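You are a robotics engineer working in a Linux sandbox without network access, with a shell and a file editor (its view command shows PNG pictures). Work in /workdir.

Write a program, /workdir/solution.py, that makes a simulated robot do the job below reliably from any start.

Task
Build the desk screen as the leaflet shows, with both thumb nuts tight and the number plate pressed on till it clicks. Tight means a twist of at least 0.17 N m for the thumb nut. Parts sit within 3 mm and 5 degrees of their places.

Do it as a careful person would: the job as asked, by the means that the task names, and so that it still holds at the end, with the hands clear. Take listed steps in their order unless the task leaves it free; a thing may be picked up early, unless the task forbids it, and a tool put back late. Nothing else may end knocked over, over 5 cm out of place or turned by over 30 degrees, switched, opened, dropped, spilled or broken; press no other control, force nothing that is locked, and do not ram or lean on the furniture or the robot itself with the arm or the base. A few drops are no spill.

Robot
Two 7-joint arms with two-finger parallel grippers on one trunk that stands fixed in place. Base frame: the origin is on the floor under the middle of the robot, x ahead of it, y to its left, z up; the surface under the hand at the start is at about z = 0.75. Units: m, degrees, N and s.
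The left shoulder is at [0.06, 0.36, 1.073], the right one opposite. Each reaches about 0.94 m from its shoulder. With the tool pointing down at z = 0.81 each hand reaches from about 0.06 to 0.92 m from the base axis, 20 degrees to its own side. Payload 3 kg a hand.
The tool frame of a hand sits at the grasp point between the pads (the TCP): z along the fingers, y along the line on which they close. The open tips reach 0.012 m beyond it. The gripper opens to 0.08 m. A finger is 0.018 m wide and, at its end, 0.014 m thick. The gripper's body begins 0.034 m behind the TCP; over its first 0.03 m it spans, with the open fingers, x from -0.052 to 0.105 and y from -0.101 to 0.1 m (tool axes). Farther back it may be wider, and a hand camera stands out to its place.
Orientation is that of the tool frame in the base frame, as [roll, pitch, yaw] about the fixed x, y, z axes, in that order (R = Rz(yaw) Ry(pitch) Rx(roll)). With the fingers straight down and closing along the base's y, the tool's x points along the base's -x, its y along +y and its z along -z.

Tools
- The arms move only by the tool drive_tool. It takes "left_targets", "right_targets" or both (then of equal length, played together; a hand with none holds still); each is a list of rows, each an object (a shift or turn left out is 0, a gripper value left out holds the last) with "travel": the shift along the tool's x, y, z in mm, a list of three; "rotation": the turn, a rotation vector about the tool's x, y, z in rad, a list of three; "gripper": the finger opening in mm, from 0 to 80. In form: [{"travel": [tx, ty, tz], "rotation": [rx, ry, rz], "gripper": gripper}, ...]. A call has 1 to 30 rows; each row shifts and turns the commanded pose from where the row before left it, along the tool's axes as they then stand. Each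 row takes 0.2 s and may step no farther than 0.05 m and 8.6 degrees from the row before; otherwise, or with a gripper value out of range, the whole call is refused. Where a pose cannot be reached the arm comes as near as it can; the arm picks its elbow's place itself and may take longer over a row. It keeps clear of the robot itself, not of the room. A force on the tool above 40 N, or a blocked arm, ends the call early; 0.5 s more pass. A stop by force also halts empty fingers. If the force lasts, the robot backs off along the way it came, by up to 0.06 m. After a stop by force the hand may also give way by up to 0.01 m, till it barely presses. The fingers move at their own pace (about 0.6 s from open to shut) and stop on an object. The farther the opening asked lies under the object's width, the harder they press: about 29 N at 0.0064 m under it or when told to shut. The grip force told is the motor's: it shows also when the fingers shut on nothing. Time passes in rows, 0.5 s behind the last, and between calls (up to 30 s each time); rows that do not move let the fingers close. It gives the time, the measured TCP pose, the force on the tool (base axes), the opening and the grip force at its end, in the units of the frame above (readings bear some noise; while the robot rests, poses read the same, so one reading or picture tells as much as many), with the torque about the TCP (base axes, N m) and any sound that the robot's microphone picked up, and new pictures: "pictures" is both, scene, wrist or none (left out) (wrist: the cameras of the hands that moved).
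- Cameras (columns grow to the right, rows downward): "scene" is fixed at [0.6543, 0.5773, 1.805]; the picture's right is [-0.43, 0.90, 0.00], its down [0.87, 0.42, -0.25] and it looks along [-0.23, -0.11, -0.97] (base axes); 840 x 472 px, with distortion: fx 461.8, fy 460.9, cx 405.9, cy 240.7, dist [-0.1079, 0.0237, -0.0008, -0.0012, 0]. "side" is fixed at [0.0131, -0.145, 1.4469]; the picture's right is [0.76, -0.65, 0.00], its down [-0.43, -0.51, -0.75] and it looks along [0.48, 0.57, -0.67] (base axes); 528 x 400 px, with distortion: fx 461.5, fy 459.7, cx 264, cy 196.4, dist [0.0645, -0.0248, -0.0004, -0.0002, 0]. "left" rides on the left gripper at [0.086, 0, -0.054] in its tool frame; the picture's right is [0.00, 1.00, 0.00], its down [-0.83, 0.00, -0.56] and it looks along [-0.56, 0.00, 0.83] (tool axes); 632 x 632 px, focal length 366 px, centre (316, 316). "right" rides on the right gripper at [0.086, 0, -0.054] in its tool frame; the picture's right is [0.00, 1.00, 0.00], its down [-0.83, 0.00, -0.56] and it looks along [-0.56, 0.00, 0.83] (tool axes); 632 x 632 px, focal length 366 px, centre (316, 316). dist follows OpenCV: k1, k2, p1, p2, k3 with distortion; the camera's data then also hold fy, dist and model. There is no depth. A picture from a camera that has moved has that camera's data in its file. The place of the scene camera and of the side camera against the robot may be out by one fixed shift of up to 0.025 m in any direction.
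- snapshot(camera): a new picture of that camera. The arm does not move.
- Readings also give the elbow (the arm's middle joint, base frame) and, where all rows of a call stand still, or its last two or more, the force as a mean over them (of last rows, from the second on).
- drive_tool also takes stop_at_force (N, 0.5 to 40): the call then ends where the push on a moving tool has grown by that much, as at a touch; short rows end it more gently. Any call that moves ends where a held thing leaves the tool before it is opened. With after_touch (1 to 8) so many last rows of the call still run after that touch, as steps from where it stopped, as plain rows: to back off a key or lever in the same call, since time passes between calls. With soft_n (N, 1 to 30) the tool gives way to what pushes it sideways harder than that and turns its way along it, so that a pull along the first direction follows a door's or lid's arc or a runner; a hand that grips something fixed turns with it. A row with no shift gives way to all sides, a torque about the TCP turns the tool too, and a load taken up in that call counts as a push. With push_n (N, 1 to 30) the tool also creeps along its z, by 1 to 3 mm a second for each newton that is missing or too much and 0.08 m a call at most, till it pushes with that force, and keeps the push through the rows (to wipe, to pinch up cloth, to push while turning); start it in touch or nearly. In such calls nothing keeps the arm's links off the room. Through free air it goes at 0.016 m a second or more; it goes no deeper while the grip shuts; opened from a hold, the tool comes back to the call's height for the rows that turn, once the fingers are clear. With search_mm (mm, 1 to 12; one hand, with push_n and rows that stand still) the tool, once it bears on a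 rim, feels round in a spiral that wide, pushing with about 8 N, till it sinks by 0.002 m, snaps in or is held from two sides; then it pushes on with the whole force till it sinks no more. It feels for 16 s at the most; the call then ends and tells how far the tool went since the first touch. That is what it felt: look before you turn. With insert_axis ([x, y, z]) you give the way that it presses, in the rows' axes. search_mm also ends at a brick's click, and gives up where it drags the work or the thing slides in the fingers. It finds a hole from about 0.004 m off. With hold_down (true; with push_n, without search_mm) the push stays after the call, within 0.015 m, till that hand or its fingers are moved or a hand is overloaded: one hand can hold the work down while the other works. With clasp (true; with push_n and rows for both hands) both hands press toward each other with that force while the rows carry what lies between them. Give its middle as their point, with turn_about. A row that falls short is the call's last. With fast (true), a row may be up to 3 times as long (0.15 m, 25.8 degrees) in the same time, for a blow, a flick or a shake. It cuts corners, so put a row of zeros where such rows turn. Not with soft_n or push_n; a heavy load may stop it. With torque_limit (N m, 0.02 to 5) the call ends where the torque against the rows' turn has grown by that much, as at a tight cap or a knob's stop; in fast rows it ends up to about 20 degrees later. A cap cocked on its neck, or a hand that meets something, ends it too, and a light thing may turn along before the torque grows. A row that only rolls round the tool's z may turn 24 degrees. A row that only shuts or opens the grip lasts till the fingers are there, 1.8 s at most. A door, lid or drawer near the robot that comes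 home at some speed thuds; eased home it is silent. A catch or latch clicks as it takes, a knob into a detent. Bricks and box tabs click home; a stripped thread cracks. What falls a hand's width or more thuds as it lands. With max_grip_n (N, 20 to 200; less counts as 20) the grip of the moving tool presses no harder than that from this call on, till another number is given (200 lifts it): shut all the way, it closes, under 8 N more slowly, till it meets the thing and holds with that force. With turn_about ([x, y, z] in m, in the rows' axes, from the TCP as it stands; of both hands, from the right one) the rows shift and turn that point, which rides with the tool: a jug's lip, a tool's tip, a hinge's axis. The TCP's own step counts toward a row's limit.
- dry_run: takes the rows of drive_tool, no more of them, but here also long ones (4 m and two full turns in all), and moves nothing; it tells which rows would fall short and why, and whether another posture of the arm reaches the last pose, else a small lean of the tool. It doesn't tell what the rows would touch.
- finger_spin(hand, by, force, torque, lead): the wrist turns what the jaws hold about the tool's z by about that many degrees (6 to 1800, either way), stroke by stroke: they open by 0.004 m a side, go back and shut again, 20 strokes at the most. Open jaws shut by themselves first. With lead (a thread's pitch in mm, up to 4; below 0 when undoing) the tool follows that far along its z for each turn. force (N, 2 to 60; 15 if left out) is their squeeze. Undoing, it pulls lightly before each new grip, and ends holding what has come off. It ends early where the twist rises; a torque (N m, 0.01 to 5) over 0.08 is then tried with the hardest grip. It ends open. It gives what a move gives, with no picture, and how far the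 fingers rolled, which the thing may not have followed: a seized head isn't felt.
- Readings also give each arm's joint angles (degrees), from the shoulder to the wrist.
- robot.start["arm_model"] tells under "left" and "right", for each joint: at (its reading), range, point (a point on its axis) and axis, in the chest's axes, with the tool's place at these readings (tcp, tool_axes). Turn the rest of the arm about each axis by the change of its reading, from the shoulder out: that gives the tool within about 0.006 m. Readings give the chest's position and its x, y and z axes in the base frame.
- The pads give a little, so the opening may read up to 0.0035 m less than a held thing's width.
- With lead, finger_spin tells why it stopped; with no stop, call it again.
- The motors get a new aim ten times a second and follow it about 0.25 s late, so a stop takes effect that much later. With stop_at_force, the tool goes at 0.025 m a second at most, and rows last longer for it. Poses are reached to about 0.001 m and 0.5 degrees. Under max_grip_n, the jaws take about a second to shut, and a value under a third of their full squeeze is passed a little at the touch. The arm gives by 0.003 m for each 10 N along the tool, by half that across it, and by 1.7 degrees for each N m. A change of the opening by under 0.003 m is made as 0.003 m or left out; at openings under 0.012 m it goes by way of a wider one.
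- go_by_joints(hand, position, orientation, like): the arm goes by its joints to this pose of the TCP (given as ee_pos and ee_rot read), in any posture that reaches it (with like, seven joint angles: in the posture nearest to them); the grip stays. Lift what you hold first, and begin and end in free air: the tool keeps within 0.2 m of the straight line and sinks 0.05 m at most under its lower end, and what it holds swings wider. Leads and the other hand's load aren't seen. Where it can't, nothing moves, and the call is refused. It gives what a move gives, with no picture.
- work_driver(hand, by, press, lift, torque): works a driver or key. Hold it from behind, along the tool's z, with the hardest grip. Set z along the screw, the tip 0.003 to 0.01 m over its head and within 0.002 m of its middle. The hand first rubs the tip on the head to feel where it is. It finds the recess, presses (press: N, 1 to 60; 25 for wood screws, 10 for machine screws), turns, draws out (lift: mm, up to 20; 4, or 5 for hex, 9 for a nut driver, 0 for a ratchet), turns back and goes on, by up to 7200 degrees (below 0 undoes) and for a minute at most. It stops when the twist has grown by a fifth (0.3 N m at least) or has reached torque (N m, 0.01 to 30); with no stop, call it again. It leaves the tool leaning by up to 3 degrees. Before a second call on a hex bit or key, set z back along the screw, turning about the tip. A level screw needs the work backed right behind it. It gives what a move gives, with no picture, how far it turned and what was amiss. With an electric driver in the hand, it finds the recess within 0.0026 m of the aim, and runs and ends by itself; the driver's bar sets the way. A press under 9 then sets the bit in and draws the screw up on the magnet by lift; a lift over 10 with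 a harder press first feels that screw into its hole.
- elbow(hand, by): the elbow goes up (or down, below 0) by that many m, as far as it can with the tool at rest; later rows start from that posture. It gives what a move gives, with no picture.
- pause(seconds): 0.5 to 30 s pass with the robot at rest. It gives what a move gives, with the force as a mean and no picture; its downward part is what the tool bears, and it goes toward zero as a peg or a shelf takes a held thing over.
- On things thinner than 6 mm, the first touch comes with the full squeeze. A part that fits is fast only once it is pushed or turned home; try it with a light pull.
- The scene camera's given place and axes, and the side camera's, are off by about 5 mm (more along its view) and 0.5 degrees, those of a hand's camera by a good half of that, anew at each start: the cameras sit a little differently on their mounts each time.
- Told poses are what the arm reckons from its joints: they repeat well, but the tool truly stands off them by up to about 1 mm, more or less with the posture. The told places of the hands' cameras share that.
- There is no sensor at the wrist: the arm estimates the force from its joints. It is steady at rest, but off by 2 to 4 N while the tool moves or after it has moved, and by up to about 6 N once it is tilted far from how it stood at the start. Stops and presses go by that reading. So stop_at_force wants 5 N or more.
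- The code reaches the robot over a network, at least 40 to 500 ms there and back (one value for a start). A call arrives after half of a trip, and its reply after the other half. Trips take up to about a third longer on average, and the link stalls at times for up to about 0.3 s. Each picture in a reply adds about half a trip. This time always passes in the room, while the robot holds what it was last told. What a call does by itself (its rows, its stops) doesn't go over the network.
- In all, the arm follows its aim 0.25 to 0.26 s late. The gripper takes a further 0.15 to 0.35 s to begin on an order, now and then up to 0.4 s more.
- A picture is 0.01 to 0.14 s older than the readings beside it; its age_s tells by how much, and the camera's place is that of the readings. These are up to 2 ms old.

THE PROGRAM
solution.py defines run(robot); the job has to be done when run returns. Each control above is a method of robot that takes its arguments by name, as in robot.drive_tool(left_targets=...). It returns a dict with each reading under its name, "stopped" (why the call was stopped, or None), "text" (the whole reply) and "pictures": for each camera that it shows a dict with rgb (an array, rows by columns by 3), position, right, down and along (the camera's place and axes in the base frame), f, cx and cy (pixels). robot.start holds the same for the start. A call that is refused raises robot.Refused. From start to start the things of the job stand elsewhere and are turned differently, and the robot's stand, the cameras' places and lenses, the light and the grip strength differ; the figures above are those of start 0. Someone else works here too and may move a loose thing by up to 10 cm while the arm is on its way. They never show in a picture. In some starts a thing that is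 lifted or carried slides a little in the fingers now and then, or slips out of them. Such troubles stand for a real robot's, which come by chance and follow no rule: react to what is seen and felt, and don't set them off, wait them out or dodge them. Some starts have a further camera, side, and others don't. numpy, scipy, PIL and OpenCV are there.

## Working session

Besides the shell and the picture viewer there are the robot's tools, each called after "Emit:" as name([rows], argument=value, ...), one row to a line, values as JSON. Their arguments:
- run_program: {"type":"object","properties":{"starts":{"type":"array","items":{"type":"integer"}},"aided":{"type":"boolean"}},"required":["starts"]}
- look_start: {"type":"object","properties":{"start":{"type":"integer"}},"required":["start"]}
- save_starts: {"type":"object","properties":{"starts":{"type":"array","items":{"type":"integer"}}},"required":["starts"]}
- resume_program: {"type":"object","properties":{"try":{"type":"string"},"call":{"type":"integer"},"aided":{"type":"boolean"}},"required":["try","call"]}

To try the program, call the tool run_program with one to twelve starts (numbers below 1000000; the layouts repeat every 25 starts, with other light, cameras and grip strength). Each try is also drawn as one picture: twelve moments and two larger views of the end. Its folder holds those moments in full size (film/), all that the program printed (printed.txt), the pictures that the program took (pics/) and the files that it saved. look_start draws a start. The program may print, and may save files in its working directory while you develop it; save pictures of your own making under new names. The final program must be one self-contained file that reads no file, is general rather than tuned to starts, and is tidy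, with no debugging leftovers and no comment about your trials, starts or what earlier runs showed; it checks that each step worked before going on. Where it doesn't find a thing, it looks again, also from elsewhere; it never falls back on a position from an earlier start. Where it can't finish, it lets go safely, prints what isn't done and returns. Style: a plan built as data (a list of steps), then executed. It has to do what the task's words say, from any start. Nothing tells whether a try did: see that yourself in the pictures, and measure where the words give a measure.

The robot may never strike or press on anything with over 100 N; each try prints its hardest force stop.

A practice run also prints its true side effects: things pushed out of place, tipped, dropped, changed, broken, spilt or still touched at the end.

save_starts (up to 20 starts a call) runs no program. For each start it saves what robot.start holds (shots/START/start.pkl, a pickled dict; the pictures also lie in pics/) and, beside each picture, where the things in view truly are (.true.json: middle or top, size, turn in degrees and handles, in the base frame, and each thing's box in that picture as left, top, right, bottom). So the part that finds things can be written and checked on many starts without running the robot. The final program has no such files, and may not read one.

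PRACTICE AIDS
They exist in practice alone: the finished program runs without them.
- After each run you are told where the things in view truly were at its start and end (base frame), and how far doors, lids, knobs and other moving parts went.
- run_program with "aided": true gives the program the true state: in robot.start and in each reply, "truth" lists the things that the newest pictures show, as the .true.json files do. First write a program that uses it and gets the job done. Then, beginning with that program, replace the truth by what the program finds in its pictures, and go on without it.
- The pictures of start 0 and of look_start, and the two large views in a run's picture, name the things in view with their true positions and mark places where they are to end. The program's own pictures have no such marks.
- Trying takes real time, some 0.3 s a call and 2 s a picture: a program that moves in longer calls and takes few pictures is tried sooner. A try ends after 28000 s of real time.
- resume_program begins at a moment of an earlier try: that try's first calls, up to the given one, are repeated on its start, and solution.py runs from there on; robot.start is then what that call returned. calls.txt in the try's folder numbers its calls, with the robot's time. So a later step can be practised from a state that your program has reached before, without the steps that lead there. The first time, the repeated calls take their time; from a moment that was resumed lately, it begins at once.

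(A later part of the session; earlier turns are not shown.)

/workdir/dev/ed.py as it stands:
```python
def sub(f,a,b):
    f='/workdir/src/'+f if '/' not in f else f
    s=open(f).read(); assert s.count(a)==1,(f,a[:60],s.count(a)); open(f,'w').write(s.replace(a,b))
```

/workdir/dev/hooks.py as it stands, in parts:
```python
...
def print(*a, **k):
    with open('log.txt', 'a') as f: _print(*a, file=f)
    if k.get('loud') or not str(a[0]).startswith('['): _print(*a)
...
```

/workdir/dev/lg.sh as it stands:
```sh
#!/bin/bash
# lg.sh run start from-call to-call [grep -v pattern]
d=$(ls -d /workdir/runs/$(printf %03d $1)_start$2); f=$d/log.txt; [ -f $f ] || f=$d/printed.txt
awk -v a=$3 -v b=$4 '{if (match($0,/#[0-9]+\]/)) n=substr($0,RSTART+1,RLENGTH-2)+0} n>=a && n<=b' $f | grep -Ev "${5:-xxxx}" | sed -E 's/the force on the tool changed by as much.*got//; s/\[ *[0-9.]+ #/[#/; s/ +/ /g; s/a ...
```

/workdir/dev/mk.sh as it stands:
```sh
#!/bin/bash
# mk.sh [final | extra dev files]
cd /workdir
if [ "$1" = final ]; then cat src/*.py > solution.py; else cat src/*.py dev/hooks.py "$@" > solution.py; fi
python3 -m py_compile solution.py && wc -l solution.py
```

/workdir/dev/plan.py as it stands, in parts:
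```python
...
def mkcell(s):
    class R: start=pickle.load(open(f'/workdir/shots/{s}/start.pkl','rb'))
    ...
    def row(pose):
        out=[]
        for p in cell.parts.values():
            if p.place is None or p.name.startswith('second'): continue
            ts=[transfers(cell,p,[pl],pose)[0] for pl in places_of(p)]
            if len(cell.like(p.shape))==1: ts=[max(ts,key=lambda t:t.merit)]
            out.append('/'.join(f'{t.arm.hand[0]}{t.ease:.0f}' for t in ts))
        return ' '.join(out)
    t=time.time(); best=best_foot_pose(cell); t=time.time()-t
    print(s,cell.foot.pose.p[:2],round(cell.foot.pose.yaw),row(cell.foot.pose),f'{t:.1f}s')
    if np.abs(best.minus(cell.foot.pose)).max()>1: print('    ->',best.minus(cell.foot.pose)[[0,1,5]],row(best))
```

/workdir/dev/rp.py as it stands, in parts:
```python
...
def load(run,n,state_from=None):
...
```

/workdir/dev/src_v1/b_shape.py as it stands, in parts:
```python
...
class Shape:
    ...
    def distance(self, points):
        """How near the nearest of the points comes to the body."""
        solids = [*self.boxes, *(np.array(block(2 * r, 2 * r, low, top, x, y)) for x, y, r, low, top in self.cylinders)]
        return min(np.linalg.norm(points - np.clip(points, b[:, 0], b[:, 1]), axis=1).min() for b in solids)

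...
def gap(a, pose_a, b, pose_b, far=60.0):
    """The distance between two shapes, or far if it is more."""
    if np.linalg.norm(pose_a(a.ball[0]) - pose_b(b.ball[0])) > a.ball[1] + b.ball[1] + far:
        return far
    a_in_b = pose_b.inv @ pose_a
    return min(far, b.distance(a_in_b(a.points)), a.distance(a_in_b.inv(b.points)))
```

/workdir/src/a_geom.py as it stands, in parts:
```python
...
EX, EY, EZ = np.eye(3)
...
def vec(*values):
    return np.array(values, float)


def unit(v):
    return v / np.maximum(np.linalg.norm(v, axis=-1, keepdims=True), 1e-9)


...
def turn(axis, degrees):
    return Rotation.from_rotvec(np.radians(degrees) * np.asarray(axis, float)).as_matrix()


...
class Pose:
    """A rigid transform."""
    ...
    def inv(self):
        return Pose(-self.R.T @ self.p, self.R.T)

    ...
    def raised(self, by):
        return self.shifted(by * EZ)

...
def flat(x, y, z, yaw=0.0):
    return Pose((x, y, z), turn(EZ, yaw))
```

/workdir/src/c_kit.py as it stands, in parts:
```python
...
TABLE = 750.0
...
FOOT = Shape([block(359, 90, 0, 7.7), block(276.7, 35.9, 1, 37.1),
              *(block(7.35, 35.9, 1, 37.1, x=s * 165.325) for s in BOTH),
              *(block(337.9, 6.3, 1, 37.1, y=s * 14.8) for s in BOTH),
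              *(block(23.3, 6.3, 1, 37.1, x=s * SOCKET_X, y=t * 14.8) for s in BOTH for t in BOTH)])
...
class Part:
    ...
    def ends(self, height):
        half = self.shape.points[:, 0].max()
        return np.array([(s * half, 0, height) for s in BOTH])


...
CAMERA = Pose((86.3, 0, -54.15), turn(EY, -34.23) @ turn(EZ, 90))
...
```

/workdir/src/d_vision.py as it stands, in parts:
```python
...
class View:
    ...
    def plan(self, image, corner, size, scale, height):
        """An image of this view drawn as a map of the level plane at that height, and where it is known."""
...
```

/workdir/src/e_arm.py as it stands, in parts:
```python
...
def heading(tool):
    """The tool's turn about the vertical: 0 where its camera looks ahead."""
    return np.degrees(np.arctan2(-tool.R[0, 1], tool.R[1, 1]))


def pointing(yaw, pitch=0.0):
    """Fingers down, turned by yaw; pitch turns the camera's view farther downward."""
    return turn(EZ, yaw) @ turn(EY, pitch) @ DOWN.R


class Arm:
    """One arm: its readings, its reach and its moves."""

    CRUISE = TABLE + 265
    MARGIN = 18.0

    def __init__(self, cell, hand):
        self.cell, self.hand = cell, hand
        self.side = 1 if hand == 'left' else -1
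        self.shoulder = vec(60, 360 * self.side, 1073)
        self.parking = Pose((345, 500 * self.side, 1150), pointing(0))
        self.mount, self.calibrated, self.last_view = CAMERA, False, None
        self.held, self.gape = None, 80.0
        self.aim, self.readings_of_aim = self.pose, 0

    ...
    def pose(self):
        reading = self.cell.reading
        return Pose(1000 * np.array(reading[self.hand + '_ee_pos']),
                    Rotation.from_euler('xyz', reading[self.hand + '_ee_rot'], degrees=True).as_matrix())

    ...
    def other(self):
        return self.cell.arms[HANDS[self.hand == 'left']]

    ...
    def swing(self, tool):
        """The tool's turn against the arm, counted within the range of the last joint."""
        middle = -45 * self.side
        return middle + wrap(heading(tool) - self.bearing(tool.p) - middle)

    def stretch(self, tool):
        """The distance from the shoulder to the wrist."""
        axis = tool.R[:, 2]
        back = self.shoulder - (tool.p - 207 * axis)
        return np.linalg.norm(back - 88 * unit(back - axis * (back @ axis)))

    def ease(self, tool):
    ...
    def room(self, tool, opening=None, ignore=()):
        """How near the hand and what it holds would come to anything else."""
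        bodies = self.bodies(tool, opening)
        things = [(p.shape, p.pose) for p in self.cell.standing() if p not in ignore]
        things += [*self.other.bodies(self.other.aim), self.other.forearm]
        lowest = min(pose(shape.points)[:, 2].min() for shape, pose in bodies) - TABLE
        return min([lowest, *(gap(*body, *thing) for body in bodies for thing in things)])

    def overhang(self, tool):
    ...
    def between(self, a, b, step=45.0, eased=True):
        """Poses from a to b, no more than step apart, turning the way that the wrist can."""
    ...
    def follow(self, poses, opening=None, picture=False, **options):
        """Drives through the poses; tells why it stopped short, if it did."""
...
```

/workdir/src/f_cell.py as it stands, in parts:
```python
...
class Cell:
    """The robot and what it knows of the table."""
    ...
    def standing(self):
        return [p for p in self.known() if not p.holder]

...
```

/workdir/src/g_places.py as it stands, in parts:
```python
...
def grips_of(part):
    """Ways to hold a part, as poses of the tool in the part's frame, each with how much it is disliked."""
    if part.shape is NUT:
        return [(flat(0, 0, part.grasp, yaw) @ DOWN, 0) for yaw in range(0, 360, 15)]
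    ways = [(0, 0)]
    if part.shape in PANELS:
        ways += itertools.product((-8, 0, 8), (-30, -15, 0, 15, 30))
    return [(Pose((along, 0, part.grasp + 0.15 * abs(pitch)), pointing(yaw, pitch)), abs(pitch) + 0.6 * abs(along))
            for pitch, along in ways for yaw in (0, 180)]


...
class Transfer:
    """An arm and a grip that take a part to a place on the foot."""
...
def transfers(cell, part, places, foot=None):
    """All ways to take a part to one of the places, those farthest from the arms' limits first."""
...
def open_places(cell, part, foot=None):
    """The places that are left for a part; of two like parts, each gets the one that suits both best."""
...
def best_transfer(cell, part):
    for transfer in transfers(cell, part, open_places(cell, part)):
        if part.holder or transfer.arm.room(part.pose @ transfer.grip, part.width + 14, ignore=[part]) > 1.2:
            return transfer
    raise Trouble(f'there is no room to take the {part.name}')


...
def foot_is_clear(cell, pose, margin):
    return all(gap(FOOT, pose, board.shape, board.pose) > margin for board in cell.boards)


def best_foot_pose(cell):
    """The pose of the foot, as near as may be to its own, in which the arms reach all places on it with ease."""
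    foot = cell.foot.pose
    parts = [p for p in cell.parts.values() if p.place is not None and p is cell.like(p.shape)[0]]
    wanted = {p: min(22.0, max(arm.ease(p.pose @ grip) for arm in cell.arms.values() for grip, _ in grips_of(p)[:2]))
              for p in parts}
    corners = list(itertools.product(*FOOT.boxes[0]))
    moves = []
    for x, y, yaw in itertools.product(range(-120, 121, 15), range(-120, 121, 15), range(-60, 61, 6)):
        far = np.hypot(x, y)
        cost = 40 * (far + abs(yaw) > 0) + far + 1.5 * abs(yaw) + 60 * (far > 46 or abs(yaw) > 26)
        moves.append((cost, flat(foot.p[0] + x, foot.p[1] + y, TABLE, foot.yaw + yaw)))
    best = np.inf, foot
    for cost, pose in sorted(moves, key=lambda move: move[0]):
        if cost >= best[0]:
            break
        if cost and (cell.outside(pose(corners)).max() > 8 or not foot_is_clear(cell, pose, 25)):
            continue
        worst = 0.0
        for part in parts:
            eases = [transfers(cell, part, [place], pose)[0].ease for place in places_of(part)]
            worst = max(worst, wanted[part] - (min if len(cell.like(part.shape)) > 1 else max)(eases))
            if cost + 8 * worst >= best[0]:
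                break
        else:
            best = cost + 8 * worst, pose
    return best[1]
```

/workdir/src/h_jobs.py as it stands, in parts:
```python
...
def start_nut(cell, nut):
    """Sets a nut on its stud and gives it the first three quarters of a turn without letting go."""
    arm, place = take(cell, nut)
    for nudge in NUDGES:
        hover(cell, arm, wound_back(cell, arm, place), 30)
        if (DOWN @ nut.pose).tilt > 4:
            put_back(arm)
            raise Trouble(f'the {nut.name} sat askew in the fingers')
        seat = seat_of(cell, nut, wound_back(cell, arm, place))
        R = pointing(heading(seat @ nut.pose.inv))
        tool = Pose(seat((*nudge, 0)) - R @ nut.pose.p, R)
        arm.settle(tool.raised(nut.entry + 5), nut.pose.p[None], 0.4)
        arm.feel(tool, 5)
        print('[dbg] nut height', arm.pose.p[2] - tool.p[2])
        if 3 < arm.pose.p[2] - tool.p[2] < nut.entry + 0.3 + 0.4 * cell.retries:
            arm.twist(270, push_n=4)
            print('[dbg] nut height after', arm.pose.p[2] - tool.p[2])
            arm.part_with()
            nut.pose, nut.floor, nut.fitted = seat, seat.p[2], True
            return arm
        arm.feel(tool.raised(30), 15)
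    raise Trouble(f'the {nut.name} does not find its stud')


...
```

```bash
cd /workdir && cat dev/x1.py | head -30; ls runs/018_start9 | head -30; grep -n "" runs/018_start9/printed.txt | head -20; W=330 dev/lg.sh 17 8 14 26 'weigh' | head -30
```

```text
def run(robot):
    cell = Cell(robot); restore(cell, '014_start0')
    arm = cell.arms['left']; plate = cell.parts['number plate']
    def T(): 
        r = robot.snapshot(camera='right'); T = r['truth']
        return [(o['name'][:3], o['centre'], o['tilt']) for o in T if ('plate' in o['name'] or 'top rail' in o['name'])]
    arm.aim = arm.pose
    print('at', arm.pose.p, arm.force, T(), plate.pose.inv.p)
    z0 = arm.pose.p[2]
    for f in (12, 20, 28):
        s = arm.call([{}] * 12, push_n=f)
        print('push', f, s, arm.pose.p[2] - z0, arm.force, T(), arm.opening, [k for k in cell.reading if not k.startswith(('left', 'right'))], cell.reading.get('sound'))
    check_grip(cell, arm, arm.look())
    print(plate.pose.inv.p)
    s = arm.feel(arm.aim.raised(12), 6)
    print('pull', s, arm.pose.p[2] - z0, arm.force, T())
    arm.call([{}] * 12, push_n=28)
    print('again', arm.pose.p[2] - z0, arm.force, T())
calls.txt
film
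film.png
log.txt
pics
printed.txt
solution.py
v001.pkl
v001.png
v002.pkl
v002.png
v003.pkl
v003.png
v004.pkl
v004.png
v005.pkl
v005.png
v006.pkl
v006.png
v007.pkl
v007.png
v008.pkl
v008.png
v009.pkl
v009.png
v010.pkl
v010.png
v011.pkl
v011.png
v012.pkl
1:While trying to bring the foot within reach: the right arm cannot reach its aim
2:While trying to bring the foot within reach: the foot slipped out of the fingers
3:While trying to stand the first post in its socket: the first post is not where it was
4:While trying to stand the first post in its socket: the first post is not where it was
5:While trying to stand the first post in its socket: the first post is not where it was
6:While trying to stand the first post in its socket: the first post slipped out of the fingers
7:While trying to stand the first post in its socket: the right arm was stopped: stopped in row 5 (right hand): the force on the tool passed its limit at 41 N (the readings are from after the stop); the commanded pose is now the measured one
8:While trying to stand the first post in its socket: the right arm was stopped: stopped in row 9 (right hand): the force on the tool passed its limit at 42 N (the readings are from after the stop); the commanded pose is now the measured one
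9:Not done: stand the first post in its socket; stand the second post in its socket; slide the pin board into the grooves; slide the joining rail onto the pin board; slide the frosted pane into the joining rail; lay the top rail over the studs; screw the first thumb nut tight; screw the second thumb nut tight; press the number plate on till it clicks
[#14] settle [-0.2 0.16 0.31]
[#15] feel False miss [-0.4 0.06 -0.09 -0.17 -0.12 -0.04] F [-0.9 -0.3 1.1] T [0.13, -0.14, 0.01] q [ 22 30 7 127 -8 23 -108]
[#16] grip 0 36.0 30.4 [-0.9 -0.2 1.9]
[#17] truth screen foot [503. 64. 782.] -149.0 0
[#18] truth screen foot [503. 65. 769.] -149.0 0
[#19] grip 50 50.0 0.0 [ 0. 1. -0.8]
[#22] locate foot [11] q0.85 moved [-0.13 -0.19 0.09 -0. -0. 0.04] [502.62 64.36 750.09] y31.44 t0.00
[#22] STEP bring the foot within reach True 0
[#22] TRANSFER first post right 30 place [150. -0. 12.] grip [ 0. 0. 186.] 0
```

```bash
cd /workdir && cat > dev/x2.py <<'EOF'
def run(robot):
    cell = Cell(robot)
    arm = cell.arms['right']
    def T(tag):
        r = robot.snapshot(camera='scene'); T = r['truth']
        print(tag, arm.pose.p, round(heading(arm.pose), 1), 'aim', arm.aim.p, arm.force, arm.opening, cell.reading['right_ft_torque'], np.round(cell.reading['right_joint angles']), [(o['name'][:9], o['centre'], o['yaw'], o['tilt']) for o in T if ('foot' in o['name'] or 'post' in o['name'])])
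    T('start')
    start = arm.aim
    s = arm.follow([*arm.between(start, start.raised(14), 3)]); print(s); T('lifted')
    end = Pose(start.p + vec(-45, 0, 14), turn(EZ, -24) @ start.R)
    ps = arm.between(arm.aim, end, 8)
    for i in range(0, len(ps), 3):
        s = arm.follow(ps[i:i + 3]); print(s); T('move')
    s = arm.follow([*arm.between(arm.aim, arm.aim.raised(-14), 3)]); print(s); T('down')
EOF
dev/mk.sh dev/x2.py
```

```text
1718 solution.py
```

Emit:
resume_program(try="018_start9", call=19, aided=true)

```text
start 9: the program ran to its end; ended at 88 s after 11 calls; force stops 0; side effects: screen foot is still touched; picture: runs/019_start9/film.png
truly, at the start (base frame, m): screen foot middle [0.747, -0.042, 0.769], turned -32.0 degrees; grooved post middle [0.597, -0.111, 0.862], turned -140.0 degrees; grooved post middle [0.648, -0.172, 0.862], turned -50.0 degrees; pin board middle [0.879, 0.25, 0.804], turned -25.0 degrees; joining rail middle [0.834, 0.155, 0.782], turned -25.0 degrees; frosted pane middle [0.856, 0.201, 0.787], turned -25.0 degrees; top rail middle [0.501, -0.152, 0.777], turned -50.0 degrees; thumb nut middle [0.524, -0.107, 0.779], turned -140.0 degrees; thumb nut middle [0.582, -0.175, 0.78], turned -140.0 degrees; number plate middle [0.523, -0.023, 0.792], turned -50.0 degrees; fittings board middle [0.543, -0.117, 0.761], turned -140.0 degrees; light switch rocker middle [0.802, -0.449, 1.193], turned to 7.0 degrees (shut -7.0, open 7.0); panel stand middle [0.858, 0.205, 0.761], turned -115.0 degrees
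truly, at the end (base frame, m): screen foot middle [0.706, -0.041, 0.769], turned -55.0 degrees; grooved post middle [0.597, -0.111, 0.862], turned -140.0 degrees; grooved post middle [0.648, -0.172, 0.862], turned -50.0 degrees; pin board middle [0.879, 0.25, 0.804], turned -25.0 degrees; joining rail middle [0.834, 0.155, 0.782], turned -25.0 degrees; frosted pane middle [0.856, 0.201, 0.787], turned -25.0 degrees; top rail middle [0.501, -0.152, 0.777], turned -50.0 degrees; thumb nut middle [0.524, -0.107, 0.779], turned -140.0 degrees; thumb nut middle [0.582, -0.175, 0.779], turned -140.0 degrees; number plate middle [0.523, -0.023, 0.792], turned -50.0 degrees; fittings board middle [0.543, -0.117, 0.761], turned -140.0 degrees; panel stand middle [0.858, 0.205, 0.761], turned -115.0 degrees; screen leaflet middle [1.135, 0.039, 0.883], turned -135.0 degrees
truly, parts that move: light switch rocker turns from -7 (shut) to 7 (open) degrees: 7 at the start, 7 to 7 on the way, 7 at the end
start [746.3 -41.4 775.3] -31.4 aim [746.3 -41.4 775.3] [-11.4  -7.5   8.2] 36.0 [0.82, -0.53, -0.13] [22. 61.  4. 68. -5. 52. 58.] [('screen fo', [0.747, -0.042, 0.769], -31.0, 0), ('grooved p', [0.597, -0.111, 0.862], -140.0, 0), ('grooved p', [0.648, -0.172, 0.862], -50.0, 0)]
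None
lifted [747.1 -40.3 789.6] -31.4 aim [746.3 -41.4 789.3] [ -1.5   1.1 -19.1] 36.0 [-0.03, -0.14, 0.02] [22. 59.  4. 68. -4. 53. 58.] [('screen fo', [0.748, -0.041, 0.784], -31.0, 0), ('grooved p', [0.597, -0.111, 0.862], -140.0, 0), ('grooved p', [0.648, -0.172, 0.862], -50.0, 0)]
None
move [735.3 -39.8 789.8] -37.4 aim [734.63 -41.4  789.3 ] [  0.3  -0.9 -20.4] 36.0 [0.06, -0.03, 0.0] [23. 57.  3. 72. -3. 51. 64.] [('screen fo', [0.737, -0.041, 0.783], -38.0, 0), ('grooved p', [0.597, -0.111, 0.862], -140.0, 0), ('grooved p', [0.648, -0.172, 0.862], -50.0, 0)]
None
move [713.4 -41.1 789. ] -49.1 aim [712.97 -41.4  789.3 ] [ -0.7  -0.8 -21.1] 36.0 [-0.12, -0.05, 0.19] [25. 53.  1. 80. -1. 47. 76.] [('screen fo', [0.714, -0.041, 0.784], -49.0, 0), ('grooved p', [0.597, -0.111, 0.862], -140.0, 0), ('grooved p', [0.648, -0.172, 0.862], -50.0, 0)]
None
move [704.1 -38.7 796.2] -55.1 aim [701.3 -41.4 789.3] [ 0.7 -0.5  3.7] 36.0 [-0.04, 0.05, 0.46] [27. 51. -0. 83.  0. 46. 82.] [('screen fo', [0.706, -0.041, 0.769], -55.0, 0), ('grooved p', [0.596, -0.112, 0.862], -139.0, 1), ('grooved p', [0.648, -0.172, 0.862], -50.0, 0)]
None
down [704.3 -38.9 793.9] -54.7 aim [701.3 -41.4 775.3] [-6.1 -4.8 24.5] 35.8 [-0.18, 0.6, 0.73] [27. 51. -0. 83.  0. 46. 81.] [('screen fo', [0.706, -0.041, 0.769], -55.0, 0), ('grooved p', [0.597, -0.111, 0.862], -140.0, 0), ('grooved p', [0.648, -0.172, 0.862], -50.0, 0)]
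```

View /workdir/runs/019_start9/film.png

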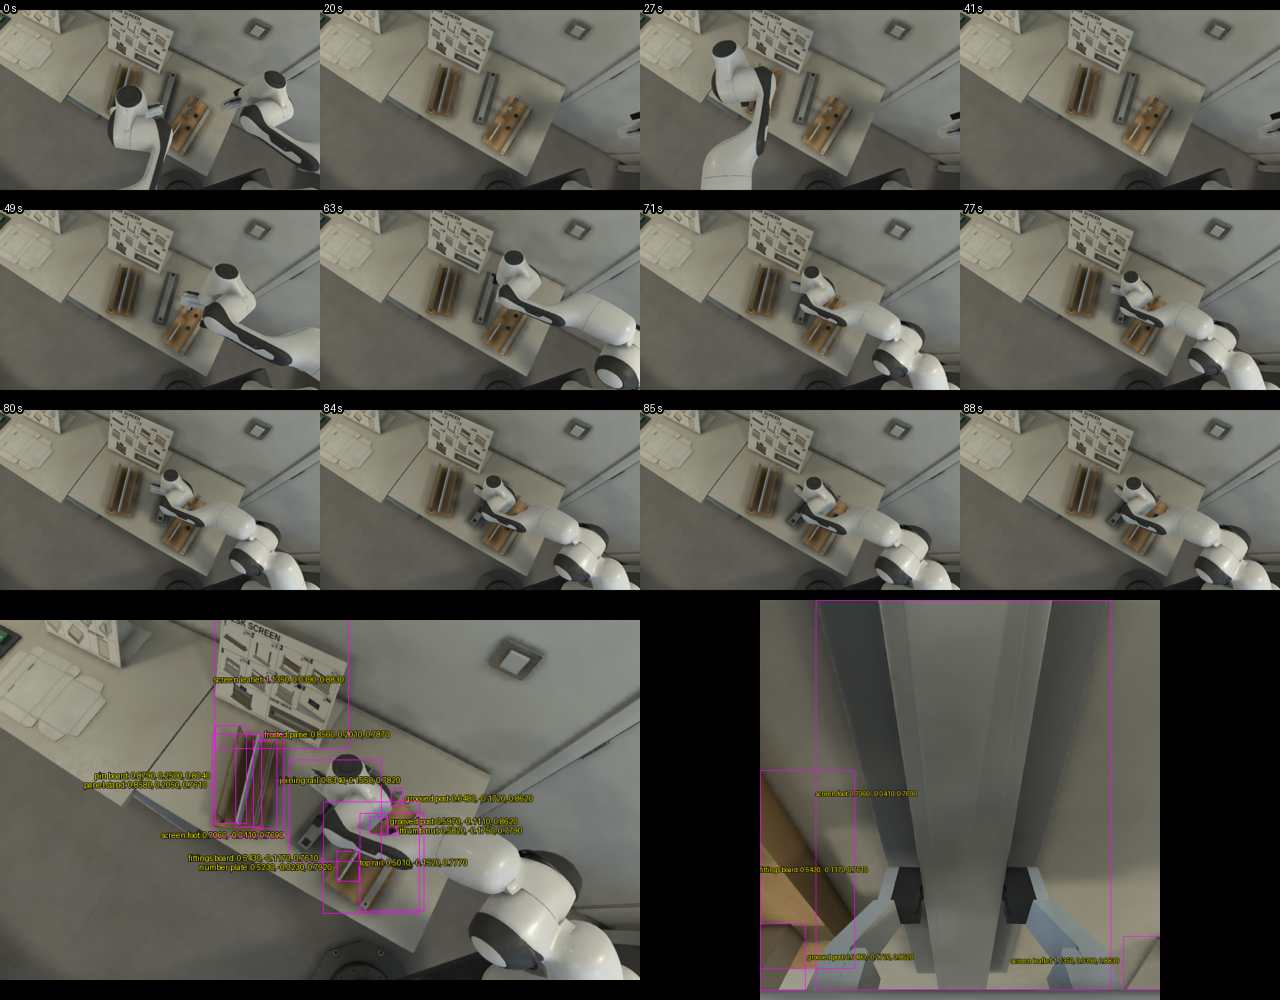

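```bash
cd /workdir && python3 -c "
import pickle,numpy as np
s=pickle.load(open('shots/9/start.pkl','rb'))
for h in ('left','right'):
    m=s['arm_model'][h]
    print(h, m.keys() if isinstance(m,dict) else type(m))
    for j in m['joints']: print(j)
    print(m['tcp'],m['tool_axes'])
"; ls runs/019_start9/pics runs/019_start9/film
```

```text
left dict_keys(['at', 'range', 'point', 'axis', 'slides', 'tcp', 'tool_axes'])
runs/019_start9/film:
00_0s.png
01_20s.png
02_27s.png
03_41s.png
04_49s.png
05_63s.png
06_71s.png
07_77s.png
08_80s.png
09_84s.png
10_85s.png
11_88s.png

runs/019_start9/pics:
031_scene.json
031_scene.png
033_scene.json
033_scene.png
035_scene.json
035_scene.png
037_scene.json
037_scene.png
039_scene.json
039_scene.png
041_scene.json
041_scene.pngTraceback (most recent call last):
  File "<string>", line 7, in <module>
    for j in m['joints']: print(j)
             ~^^^^^^^^^^
KeyError: 'joints'
```

```bash
cd /workdir && cp -r src dev/src_v2 && cat > dev/e1.py <<'EOF'
from ed import sub
sub('e_arm.py','''    def stretch(self, tool):
        """The distance from the shoulder to the wrist."""
        axis = tool.R[:, 2]
        back = self.shoulder - (tool.p - 207 * axis)
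        return np.linalg.norm(back - 88 * unit(back - axis * (back @ axis)))
''','''    def wrist(self, tool):
        """The point where the forearm ends."""
        axis, behind = tool.R[:, 2], tool((0, 0, -207))
        back = self.shoulder - behind
        return behind + 88 * unit(back - axis * (back @ axis))

    def stretch(self, tool):
        return np.linalg.norm(self.shoulder - self.wrist(tool))

    def limb(self, tool):
        """Points along the middle of the wrist and of the forearm with its side plate, with the elbow up."""
        wrist, stretch = self.wrist(tool), self.stretch(tool)
        back = (self.shoulder - wrist) / stretch
        left = unit(np.cross(back, EZ))
        rise = 12 + np.degrees(np.arccos(min(1.0, (stretch ** 2 + 393 ** 2 - 327 ** 2) / (2 * 393 * stretch))))
        forearm = np.linspace(wrist, wrist + 240 * turn(left, rise) @ back, 13)
        return np.r_[np.linspace(tool((0, 0, -207)), wrist, 5), forearm, forearm - 70 * self.side * left]
''')
sub('e_arm.py','''        """How near the hand and what it holds would come to anything else."""
        bodies = self.bodies(tool, opening)
        things = [(p.shape, p.pose) for p in self.cell.standing() if p not in ignore]
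        things += [*self.other.bodies(self.other.aim), self.other.forearm]
        lowest = min(pose(shape.points)[:, 2].min() for shape, pose in bodies) - TABLE
        return min([lowest, *(gap(*body, *thing) for body in bodies for thing in things)])
''','''        """How near the arm, the hand and what it holds would come to anything else."""
        bodies, limb = self.bodies(tool, opening), self.limb(tool)
        things = [(p.shape, p.pose) for p in self.cell.standing() if p not in ignore]
        gaps = [shape.distance(pose.inv(limb)) - self.GIRTH for shape, pose in things if limb[:, 2].min() < self.CRUISE + 120]
        gaps += [pose(shape.points)[:, 2].min() - TABLE for shape, pose in bodies]
        things += [*self.other.bodies(self.other.aim), self.other.forearm]
        return min(*gaps, *(gap(*body, *thing) for body in bodies for thing in things))
''')
sub('e_arm.py','''    MARGIN = 18.0
''','''    MARGIN = 18.0
    GIRTH = 62.0    # radius of the wrist and the forearm
''')
sub('g_places.py','''        ways += itertools.product((-8, 0, 8), (-30, -15, 0, 15, 30))
''','''        ways += itertools.product((-8, 0, 8), (-30, -15, 0, 15, 30))
    if part.shape is FOOT:
        ways += [(-10, 0), (-20, 0)]
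''')
sub('g_places.py','''def best_foot_pose(cell):
    """The pose of the foot, as near as may be to its own, in which the arms reach all places on it with ease."""
''','''def foot_transfer(cell, goal):
    """A way to carry the foot to goal without touching anything, or None."""
    foot, found = cell.foot, []
    for arm, (grip, dislike) in itertools.product(cell.arms.values(), grips_of(foot)):
        take, put = foot.pose @ grip, goal @ grip
        ease = min(arm.ease(take), arm.ease(put), 45)
        if ease > 5 and abs(arm.swing(put) - arm.swing(take)) < 90:
            way = arm.between(take, put, 20)
            if all(arm.room(tool, foot.width + 14, ignore=[foot]) > 5 for tool in (take, *way)):
                if all(foot_is_clear(cell, tool @ grip.inv, 3) for tool in way):
                    found.append(Transfer(arm, grip, goal, ease, ease - dislike))
    return max(found, key=lambda transfer: transfer.merit, default=None)


def best_foot_shift(cell):
    """The least shift of the foot after which the arms reach all places on it with ease; None if it is best left."""
''')
sub('g_places.py','''    best = np.inf, foot
''','''    best = np.inf, None
''')
sub('g_places.py','''        else:
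            best = cost + 8 * worst, pose
    return best[1]''','''        else:
            transfer = foot_transfer(cell, pose) if cost else None
            if transfer or not cost:
                best = cost + 8 * worst, transfer
    return best[1]''')
EOF
cd dev && python3 e1.py && cd .. && python3 - <<'EOF'
import re
s=open('/workdir/dev/plan.py').read()
s=s.replace("best=best_foot_pose(cell)","tr=best_foot_shift(cell); best=tr.place if tr else cell.foot.pose")
s=s.replace("row(best))","row(best),tr.arm.hand,round(tr.ease),'pitch',round(180-tr.grip.tilt), [round(tr.arm.room(p@tr.grip,50,ignore=[cell.foot])) for p in (cell.foot.pose,best)])")
s+='''    cell.foot.pose=best; out=[]
    for p in cell.parts.values():
        if p.place is None: continue
        try: t=best_transfer(cell,p)
        except Trouble as e: out.append('NONE '+p.name); continue
        t0=transfers(cell,p,open_places(cell,p))[0]
        lr=lambda t: min(q.shape.distance(q.pose.inv(t.arm.limb(p.pose@t.grip))) for q in cell.standing() if q is not p)-62
        out.append(f'{p.name[:3]}:{t.arm.hand[0]}{t.ease:.0f} L{lr(t):.0f}'+('' if t.merit==t0.merit else f'(first L{lr(t0):.0f} e{t0.ease:.0f})'))
        p.pose=best@t.place; p.fitted=True
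    print('      ',' '.join(out))
'''
open('/workdir/dev/plan.py','w').write(s)
EOF
python3 -c "
exec(open('src/a_geom.py').read())
exec(open('src/b_shape.py').read());exec(open('src/c_kit.py').read());exec(open('src/e_arm.py').read())
print(Pose(R=pointing(0,-20))(CAMERA.p), Pose(R=pointing(0,0))(CAMERA.p))"
time python3 dev/plan.py 0 1 2 3 4 5 6 7 8 9 10 11 12 13 14
```

```text
[-99.61586393   0.          21.36801705] [-86.3    0.    54.15]
0 [499. 481.] 60 l45/l45 l45 l45 l45 l45 l45/l45 l45 0.1s
       fir:l45 L132 sec:l45 L160 pin:l45 L118 joi:l45 L50 fro:l45 L75 top:l45 L120 fir:l45 L93 sec:l45 L89 num:l45 L68
1 [476. 405.] -12 l9/l24 l45 l45 l45 l45 l22/l45 l45 0.3s
    -> [ 0. 15. -6.] l21/l24 l45 l45 l45 l45 l34/l45 l45 left 45 pitch 0 [14, 14]
       fir:l21 L132 sec:l45 L257 pin:l45 L166 joi:l45 L99 fro:l45 L148 top:l45 L124 fir:l34 L118 sec:l45 L116 num:l45 L108
2 [513. 467.] -19 l45/l17 l45 l45 l45 l45 l45/l45 l45 0.1s
       fir:l45 L132 sec:l45 L271 pin:l45 L145 joi:l45 L70 fro:l45 L101 top:l45 L123 fir:l45 L117 sec:l45 L116 num:l45 L166
3 [452.  82.] 107 r7/r45 l45 l45 l45 r45 r45/r45 r45 0.3s
    -> [ 0.  0. 12.] r32/r45 l45 l45 l45 r45 r45/r45 r45 left 45 pitch 0 [14, 14]
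       fir:r45 L132 sec:r45 L270 pin:l45 L122 joi:l45 L47 fro:l45 L77 top:r45 L119 fir:r45 L104 sec:r45 L92 num:l45 L30
4 [528. 347.] 3 l45/l36 l45 l45 l45 l45 l45/l45 l45 0.1s
       fir:l36 L132 sec:l45 L235 pin:l45 L166 joi:l45 L121 fro:l45 L180 top:l45 L128 fir:l45 L119 sec:l45 L118 num:l45 L60
5 [563. 325.] 174 l39/l45 l45 l45 l45 l45 l45/l45 l45 0.1s
       fir:l45 L132 sec:l45 L174 pin:l45 L153 joi:l45 L45 fro:l45 L94 top:l45 L116 fir:l45 L117 sec:l45 L115 num:l45 L116
6 [554. 376.] -168 l45/l45 l45 l45 l45 l45 l45/l45 l45 0.1s
       fir:l45 L132 sec:l45 L193 pin:l45 L166 joi:l45 L101 fro:l45 L152 top:l45 L124 fir:l45 L117 sec:l45 L89 num:l45 L48
7 [516. 427.] 35 l45/l45 l45 l45 l45 l45 l45/l45 l45 0.1s
       fir:l45 L132 sec:l45 L197 pin:l45 L167 joi:l45 L88 fro:l45 L127 top:l45 L115 fir:l45 L118 sec:l45 L115 num:l45 L99
8 [533.  94.] -143 r-17/r45 l45 l45 l45 r45 r-25/r45 l45 1.7s
    -> [-30. -30. -12.] r30/r45 l45 l45 l45 r45 r22/r45 l45 left 45 pitch 0 [14, 14]
       fir:r30 L132 sec:r45 L268 pin:l45 L168 joi:l45 L121 fro:l45 L180 top:r45 L130 fir:r45 L118 sec:r22 L120 num:l45 L45
9 [747. -42.] -32 l45/r-60 l31 l38 l44 r26 l45/r-66 r24 1.1s
    -> [-45.   0. -24.] r45/r35 l31 l38 l44 r45 l45/r30 r45 left 45 pitch 20 [12, 12]
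       fir:r35 L132 sec:r45 L157 pin:l31 L108 joi:l38 L9 fro:l44 L53 top:r45 L140 fir:l45 L103 sec:r30 L113 num:r45 L68
10 [478.  67.] 24 l33/r45 l45 l45 l45 r45 r45/r39 l45 0.1s
       fir:r45 L132 sec:r45 L232 pin:l45 L167 joi:l45 L119 fro:l45 L180 top:r45 L119 fir:r39 L115 sec:r45 L115 num:l45 L45
11 [557.  86.] 156 r45/r45 l45 l45 l45 r45 r38/r45 l45 0.1s
       fir:r45 L132 sec:r45 L182 pin:l45 L167 joi:l45 L89 fro:l45 L136 top:r45 L132 fir:r38 L119 sec:r45 L121 num:l45 L90
12 [527.  71.] 134 r45/r45 l45 l45 l45 r45 r45/r45 l45 0.1s
       fir:r45 L132 sec:r45 L271 pin:l45 L108 joi:l45 L10 fro:l45 L52 top:r45 L114 fir:r45 L106 sec:r45 L115 num:l45 L153
13 [558. 399.] 4 l45/l41 l45 l45 l45 l45 l45/l45 l45 0.1s
       fir:l45 L132 sec:l45 L220 pin:l45 L166 joi:l45 L121 fro:l45 L170 top:l45 L123 fir:l45 L117 sec:l45 L116 num:l45 L77
14 [461.  28.] 173 r45/l45 l45 l45 l45 r45 r45/r45 l45 0.1s
       fir:r45 L132 sec:r45 L162 pin:l45 L167 joi:l45 L112 fro:l45 L153 top:r45 L128 fir:r45 L117 sec:l45 L67 num:l45 L24
real	0m7.661s
user	0m7.747s
sys	0m0.073s
```

```bash
cd /workdir && sed -i 's/ways += \[(-10, 0), (-20, 0)\]/ways += [(10, 0), (20, 0)]/' src/g_places.py && python3 dev/plan.py 9 && grep -l "slipped" runs/01[5-8]*/printed.txt && for r in runs/01[5-8]*; do grep -B4 -A3 "TROUBLE.*slipped" $r/log.txt | sed -E 's/ +/ /g; s/array//g' | cut -c1-220 | sed "s|^|$(basename $r) |"; done
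```

```text
9 [747. -42.] -32 l45/r-60 l31 l38 l44 r26 l45/r-66 r24 1.6s
    -> [-45.   0. -18.] r45/r21 l31 l38 l44 r45 l45/r16 r45 left 6 pitch 20 [12, 12]
       fir:r21 L132 sec:r45 L165 pin:l31 L121 joi:l38 L22 fro:l44 L67 top:r45 L140 fir:l45 L107 sec:r16 L107 num:r45 L53
runs/017_start4/printed.txt
runs/018_start3/printed.txt
runs/018_start9/printed.txt
017_start4 [ 63.8 #15] settle [-0.03 0.19 0.22]
017_start4 [ 67.6 #16] feel False miss [ 0.27 -0.11 0.32 -0.06 -0.01 -0.22] F [-0.4 3.1 1.4] T [-0.38, -0.19, 0.18] q [ 11 13 13 123 -4 45 96]
017_start4 [ 68.8 #17] grip 0 22.2 39.6 [-0.7 3.3 0.6]
017_start4 [ 71.1 #18] TEXT stopped in row 5 (left hand): the held thing left the tool; the commanded pose is now the measured one ('l', ([576.2, 127.6, 965.8]), ([0.7, 0.2, 1.3]))
017_start4 [ 71.1 #18] TROUBLE Trouble the first post slipped out of the fingers
017_start4 While trying to stand the first post in its socket: the first post slipped out of the fingers
017_start4 [ 72.3 #19] grip 36.0 36.0 0.0 [ 0.8 0.3 -0.1]
017_start4 [ 74.6 #20] feel False miss [-0.2 0.2 -0.2 -0.09 0.03 0.1 ] F [1.9 0.9 1.7] T [-0.05, 0.01, -0.16] q [ 11 8 14 120 -2 52 95]
018_start3 [ 342.7 #101] settle [ 0.11 -0.47 -0.07]
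018_start3 [ 345.3 #102] feel False miss [ 0.61 -0.47 0.63 -0.26 -0.18 0.06] F [-1.4 -0.1 -1.6] T [-0.03, -0.36, 0.33] q [ 21 25 -18 137 22 20 0]
018_start3 [ 346.8 #103] grip 0 12.5 35.6 [-1.4 -0.1 -1.6]
018_start3 [ 348.6 #104] TEXT stopped in row 4 (left hand): the held thing left the tool; the commanded pose is now the measured one ('l', ([549.7, 361.6, 809.9]), ([-0.1, -0.5, -0.9]))
018_start3 [ 348.6 #104] TROUBLE Trouble the joining rail slipped out of the fingers
018_start3 While trying to slide the joining rail onto the pin board: the joining rail slipped out of the fingers
018_start3 [ 349.9 #105] grip 27.0 27.0 0.1 [-0.2 -0.6 -0.9]
018_start3 [ 351.9 #106] feel False miss [ 0.3 -0.1 0.2 0. 0. 0. ] F [ 0.8 -0.8 -3.9] T [-0.01, -0.14, -0.03] q [ 24 18 -22 139 16 25 5]
018_start9 [ 86.3 #22] TEXT stopped in row 4 (right hand): the force on the tool changed by as much as was asked; the commanded pose now lies on the row's line, as far along as the tool got ('r', ([700. , -41.5, 794.7]), ([-6.1, -1
018_start9 [ 86.3 #22] truth screen foot [702. -45. 769.] -56.0 0
018_start9 [ 86.3 #22] feel True miss [ -3.8 -1.7 -139.2 -0.32 0.63 -1.1 ] F [-6.1 -1. -2.3] T [-0.37, 0.17, -0.03] q [27 50 0 84 0 46 82]
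018_start9 [ 88.1 #23] TEXT stopped in row 5 (right hand): the held thing left the tool; the commanded pose is now the measured one ('r', ([700.4, -41.2, 840. ]), ([-1.4, -0.5, -1.3]))
018_start9 [ 88.1 #23] TROUBLE Trouble the foot slipped out of the fingers
018_start9 While trying to bring the foot within reach: the foot slipped out of the fingers
018_start9 [ 89.3 #24] grip 50.0 50.4 0.0 [-2. 0.2 -0.8]
018_start9 [ 94.5 #25] feel False miss [-0.3 -0.6 0.1 -0.06 0.08 -0. ] F [ 0.3 -0.8 0.1] T [0.17, 0.12, 0.17] q [27 37 -1 84 0 58 82]
018_start9 --
018_start9 [ 322.8 #89] locate first post HELD [35] q0.32 moved [-0.67 -0.01 -0.15 0.01 -0.28 0.19] [-17.68 1.84 175.09] y-0.54 t171.26
018_start9 [ 322.8 #89] locate first post HELD [35] q0.25 moved [-0.45 0.02 1.7 0.11 -0.45 0.03] [-29.19 1.58 171.25] y-0.34 t167.44
018_start9 [ 322.8 #89] locate first post HELD [35] q0.27 moved [ 1.07 0. 3.21 0.05 -3.15 0.04] [-31.73 1.77 168.95] y-0.32 t166.14
018_start9 [ 327.9 #90] TEXT stopped in row 2 (right hand): the held thing left the tool; the commanded pose is now the measured one ('r', ([ 791.4, -168.7, 976.6]), ([-0.4, 0.4, -0.7]))
018_start9 [ 327.9 #90] TROUBLE Trouble the first post slipped out of the fingers
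018_start9 While trying to stand the first post in its socket: the first post slipped out of the fingers
018_start9 [ 329.1 #91] grip 36.0 36.0 0.0 [-1.3 0.5 0.2]
018_start9 [ 331.1 #92] feel False miss [ 0. 0.5 -0.2 0. 0. 0. ] F [-0.8 0.2 -0.8] T [-0.22, -0.09, 0.11] q [16 45 -2 63 2 74 69]
```

```bash
cd /workdir && cat > dev/t5.py <<'EOF'
from plan import *
cell,T=mkcell(9); foot=cell.foot
for mv in ((-45,0,-24),(-45,0,-18),(-30,15,-24)):
  goal=flat(foot.pose.p[0]+mv[0],foot.pose.p[1]+mv[1],TABLE,foot.pose.yaw+mv[2])
  for arm,(grip,d) in itertools.product(cell.arms.values(),grips_of(foot)):
    take,put=foot.pose@grip,goal@grip
    print(mv,arm.hand,d,round(heading(take)),'ease',round(arm.ease(take)),round(arm.ease(put)),'room',[round(arm.room(t,50,ignore=[foot])) for t in (take,*arm.between(take,put,20))][:9])
EOF
cd dev; python3 t5.py
```

```text
(-45, 0, -24) left 0.0 -32 ease 1 40 room [-2, -4, -8, -11, -10, -9]
(-45, 0, -24) left 0.0 148 ease 1 -6 room [-2, -4, -8, -11, -10, -9]
(-45, 0, -24) left 10.0 -32 ease -34 7 room [9, 5, -4, -14, -23, -25]
(-45, 0, -24) left 10.0 148 ease 33 -6 room [-3, -2, 1, 5, 10, 12]
(-45, 0, -24) left 20.0 -32 ease -72 -28 room [15, 15, 5, -7, -17, -20]
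(-45, 0, -24) left 20.0 148 ease 39 -6 room [12, 15, 15, 15, 15, 12]
(-45, 0, -24) right 0.0 -32 ease 40 57 room [-7, -9, -13, -20, -25, -26]
(-45, 0, -24) right 0.0 148 ease 40 80 room [-7, -9, -13, -20, -25, -26]
(-45, 0, -24) right 10.0 -32 ease 20 57 room [10, 8, 1, -8, -19, -23]
(-45, 0, -24) right 10.0 148 ease 57 84 room [-18, -18, -18, -16, -14, -13]
(-45, 0, -24) right 20.0 -32 ease -2 57 room [2, 3, -1, -11, -20, -22]
(-45, 0, -24) right 20.0 148 ease 71 85 room [-18, -16, -10, -3, 3, 5]
(-45, 0, -18) left 0.0 -32 ease 1 40 room [-2, -5, -10, -10, -9]
(-45, 0, -18) left 0.0 148 ease 1 6 room [-2, -5, -10, -10, -9]
(-45, 0, -18) left 10.0 -32 ease -34 6 room [9, 4, -7, -19, -23]
(-45, 0, -18) left 10.0 148 ease 33 6 room [-3, -2, 2, 9, 12]
(-45, 0, -18) left 20.0 -32 ease -72 -30 room [15, 14, 1, -11, -16]
(-45, 0, -18) left 20.0 148 ease 39 6 room [12, 15, 15, 15, 12]
(-45, 0, -18) right 0.0 -32 ease 40 69 room [-7, -10, -16, -24, -26]
(-45, 0, -18) right 0.0 148 ease 40 80 room [-7, -10, -16, -24, -26]
(-45, 0, -18) right 10.0 -32 ease 20 69 room [10, 7, -2, -14, -20]
(-45, 0, -18) right 10.0 148 ease 57 87 room [-18, -18, -19, -17, -16]
(-45, 0, -18) right 20.0 -32 ease -2 60 room [2, 3, -3, -13, -17]
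(-45, 0, -18) right 20.0 148 ease 71 91 room [-18, -16, -10, -3, 0]
(-30, 15, -24) left 0.0 -32 ease 1 35 room [-2, -2, -2, -1, 0, 1]
(-30, 15, -24) left 0.0 148 ease 1 -9 room [-2, -2, -2, -1, 0, 1]
(-30, 15, -24) left 10.0 -32 ease -34 3 room [9, 7, 2, -4, -10, -12]
(-30, 15, -24) left 10.0 148 ease 33 -9 room [-3, -1, 4, 11, 14, 14]
(-30, 15, -24) left 20.0 -32 ease -72 -32 room [15, 15, 9, 0, -8, -11]
(-30, 15, -24) left 20.0 148 ease 39 -9 room [12, 15, 15, 15, 15, 15]
(-30, 15, -24) right 0.0 -32 ease 40 56 room [-7, -8, -10, -11, -12, -13]
(-30, 15, -24) right 0.0 148 ease 40 60 room [-7, -8, -10, -11, -12, -13]
(-30, 15, -24) right 10.0 -32 ease 20 55 room [10, 8, 4, -4, -10, -12]
(-30, 15, -24) right 10.0 148 ease 57 63 room [-18, -17, -13, -7, -3, -1]
(-30, 15, -24) right 20.0 -32 ease -2 48 room [2, 4, 1, -4, -7, -10]
(-30, 15, -24) right 20.0 148 ease 71 64 room [-18, -15, -6, 5, 14, 15]
```

```bash
cd /workdir && for r in runs/018_start*; do echo "== $(basename $r)"; awk '/TRANSFER first thumb/{on=1} /TRANSFER number/{on=0} on' $r/log.txt | grep -E "nut HELD|nut height|TROUBLE|grip 0|truth thumb" | awk '/nut HELD/{k=$0; sub(/.*HELD /,"",k); split(k,a," "); if(a[1]==last) next; last=a[1]} {print}' | sed -E 's/\[ *[0-9.]+ #[0-9]+\]//; s/ +/ /g; s/locate (first|second) thumb nut HELD//; s/\[dbg\] nut height/H/; s/(\.[0-9][0-9])[0-9]+/\1/g; s/ y-?[0-9.]+ t/ t/' | grep -v "grip 0\|truth\|H after" | cut -c1-110 | tr '\n' ';' ; echo; done
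```

```text
== 018_start10
  [66] q0.49 moved [-0.08 0.21 0.17 -0.22 -0.31 -0. ] [ 0.13 0.09 16.42] t179.62;H 6.59;  [71] q0.47 moved [-0.69 0.02 0.5 0.02 -0.64 -0. ] [ 0.53 0.02 15.89] t179.36;H 6.92;
== 018_start11
  [68] q0.53 moved [-0.62 0.15 0.23 -0.04 -1.05 -0. ] [ 0.14 0.05 15.65] t178.95;H 7.05;  [73] q0.51 moved [-0. -0. -0.01 -0.01 -0.93 -0. ] [-0.16 -0.01 15.57] t179.07;H 6.95;
== 018_start12
  [66] q0.58 moved [ 0.3 -0.2 -0.42 0.06 -1.44 0. ] [-0.03 -0.23 16.4 ] t178.56;H 6.17;  [71] q0.52 moved [ 0.54 0.14 -0.26 -0.21 -0.37 0. ] [ 0.05 0.14 16.35] t179.58;H 5.97;
== 018_start13
  [63] q0.49 moved [-0.38 0.03 0.2 -0.01 -1.39 -0. ] [-0.12 0.03 16.22] t178.60;H 5.96;  [68] q0.58 moved [-0.03 0.03 0.36 -0.05 0.27 -0. ] [-0.03 -0.2 15.48] t179.72;H 6.17;
== 018_start14
  [75] q0.54 moved [ 0.09 0.27 -0.02 -0.09 -1.11 -0. ] [ 0.23 0.08 15.96] t178.89;H 6.86;  [80] q0.39 moved [-0.26 0.07 -0.26 -0.02 -0.47 -0. ] [ 0.12 0.06 16.65] t179.53; TROUBLE Trouble the second thumb nut sat askew in the fingers;  [85] q0.48 moved [-1.79 -0.02 0.59 0.05 -0.04 0. ] [ 1.71 -0.01 15.31] t179.94;H 10.52;  [86] q0.43 moved [ 0.47 -0.05 -0.12 0.02 0.17 0. ] [ 1.29 -0.05 15.43] t179.85; TROUBLE Trouble the second thumb nut sat askew in the fingers;  [91] q0.45 moved [-0.65 -0.03 -0.15 0.03 -1.19 0. ] [ 0.41 -0.02 16.84] t178.81;H 12.48;  [92] q0.53 moved [ 3.03 0.02 -2.08 0. -0.78 -0. ] [ 0.61 -0.01 16.17] t176.10;H 7.56;
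== 018_start2
  [64] q0.47 moved [-0.59 -0.05 0.39 0.01 -0.93 -0. ] [-0.47 -0.05 15.64] t179.07;H 5.97;  [69] q0.55 moved [ 0.02 0.26 0.11 -0.1 0.23 0. ] [ 0.23 0.19 15.98] t179.75;H 6.13;
== 018_start25
  [69] q0.56 moved [-0.54 -0.18 0.47 0.07 -0.45 0. ] [ 0.2 0.02 15.8 ] t179.54;H 6.65;  [74] q0.60 moved [-0.27 0.02 0.49 0.03 -0.98 0. ] [-0.63 0.02 15.45] t179.02;H 6.69;
== 018_start3
  [74] q0.61 moved [-1.03 -0.1 0.45 0.01 -0.62 0. ] [ 0.27 0.13 15.55] t179.38;H 7.44;  [79] q0.40 moved [-0.09 0.22 0.25 -0.12 -1.69 -0. ] [ 0.01 0.35 15.97] t178.30; TROUBLE Trouble the second post is not where it was;  [82] q0.43 moved [ 0.29 0.08 0.12 0. -3.1 -0. ] [ 0.19 0.05 16.03] t179.93;H 6.75;
== 018_start5
  [64] q0.41 moved [-1.01 -0. 0.47 -0. -0.72 0. ] [ 0.69 -0. 14.96] t179.28;H 7.36;  [69] q0.58 moved [ 0.64 0.37 0.55 -0.08 0.2 0. ] [ 0.45 0.07 15.78] t179.79;H 6.57;
== 018_start6
  [66] q0.65 moved [-1.15 0.04 1.13 0.01 0.33 -0. ] [ 1.68 0.05 14.59] t179.67;H 6.46;  [71] q0.68 moved [ 0.7 0.05 0.12 -0.16 0.62 -0. ] [-0.02 -0.1 15.47] t179.36;H 5.55;
== 018_start7
  [73] q0.59 moved [-1.76 0.03 0.98 0.01 -0.02 -0. ] [ 1.53 0.03 15.77] t179.98;H 10.16;  [74] q0.55 moved [ 0.39 -0.01 -0.08 0.02 0.71 0. ] [ 1.33 0.02 15.84] t179.30;H 9.80;  [75] q0.63 moved [-0.28 -0.04 0.2 -0.01 0.52 0. ] [ 1.75 -0.02 15.61] t178.79;H 10.02;  [76] q0.61 moved [ 0.1 0.07 0. 0.02 0.36 -0. ] [ 1.76 0.06 15.6 ] t178.42;H 7.03;  [81] q0.49 moved [-0.19 0.25 -0.13 -0.09 0.9 0. ] [ 0.09 -0.29 16.14] t179.10;H 6.01;
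== 018_start9
```

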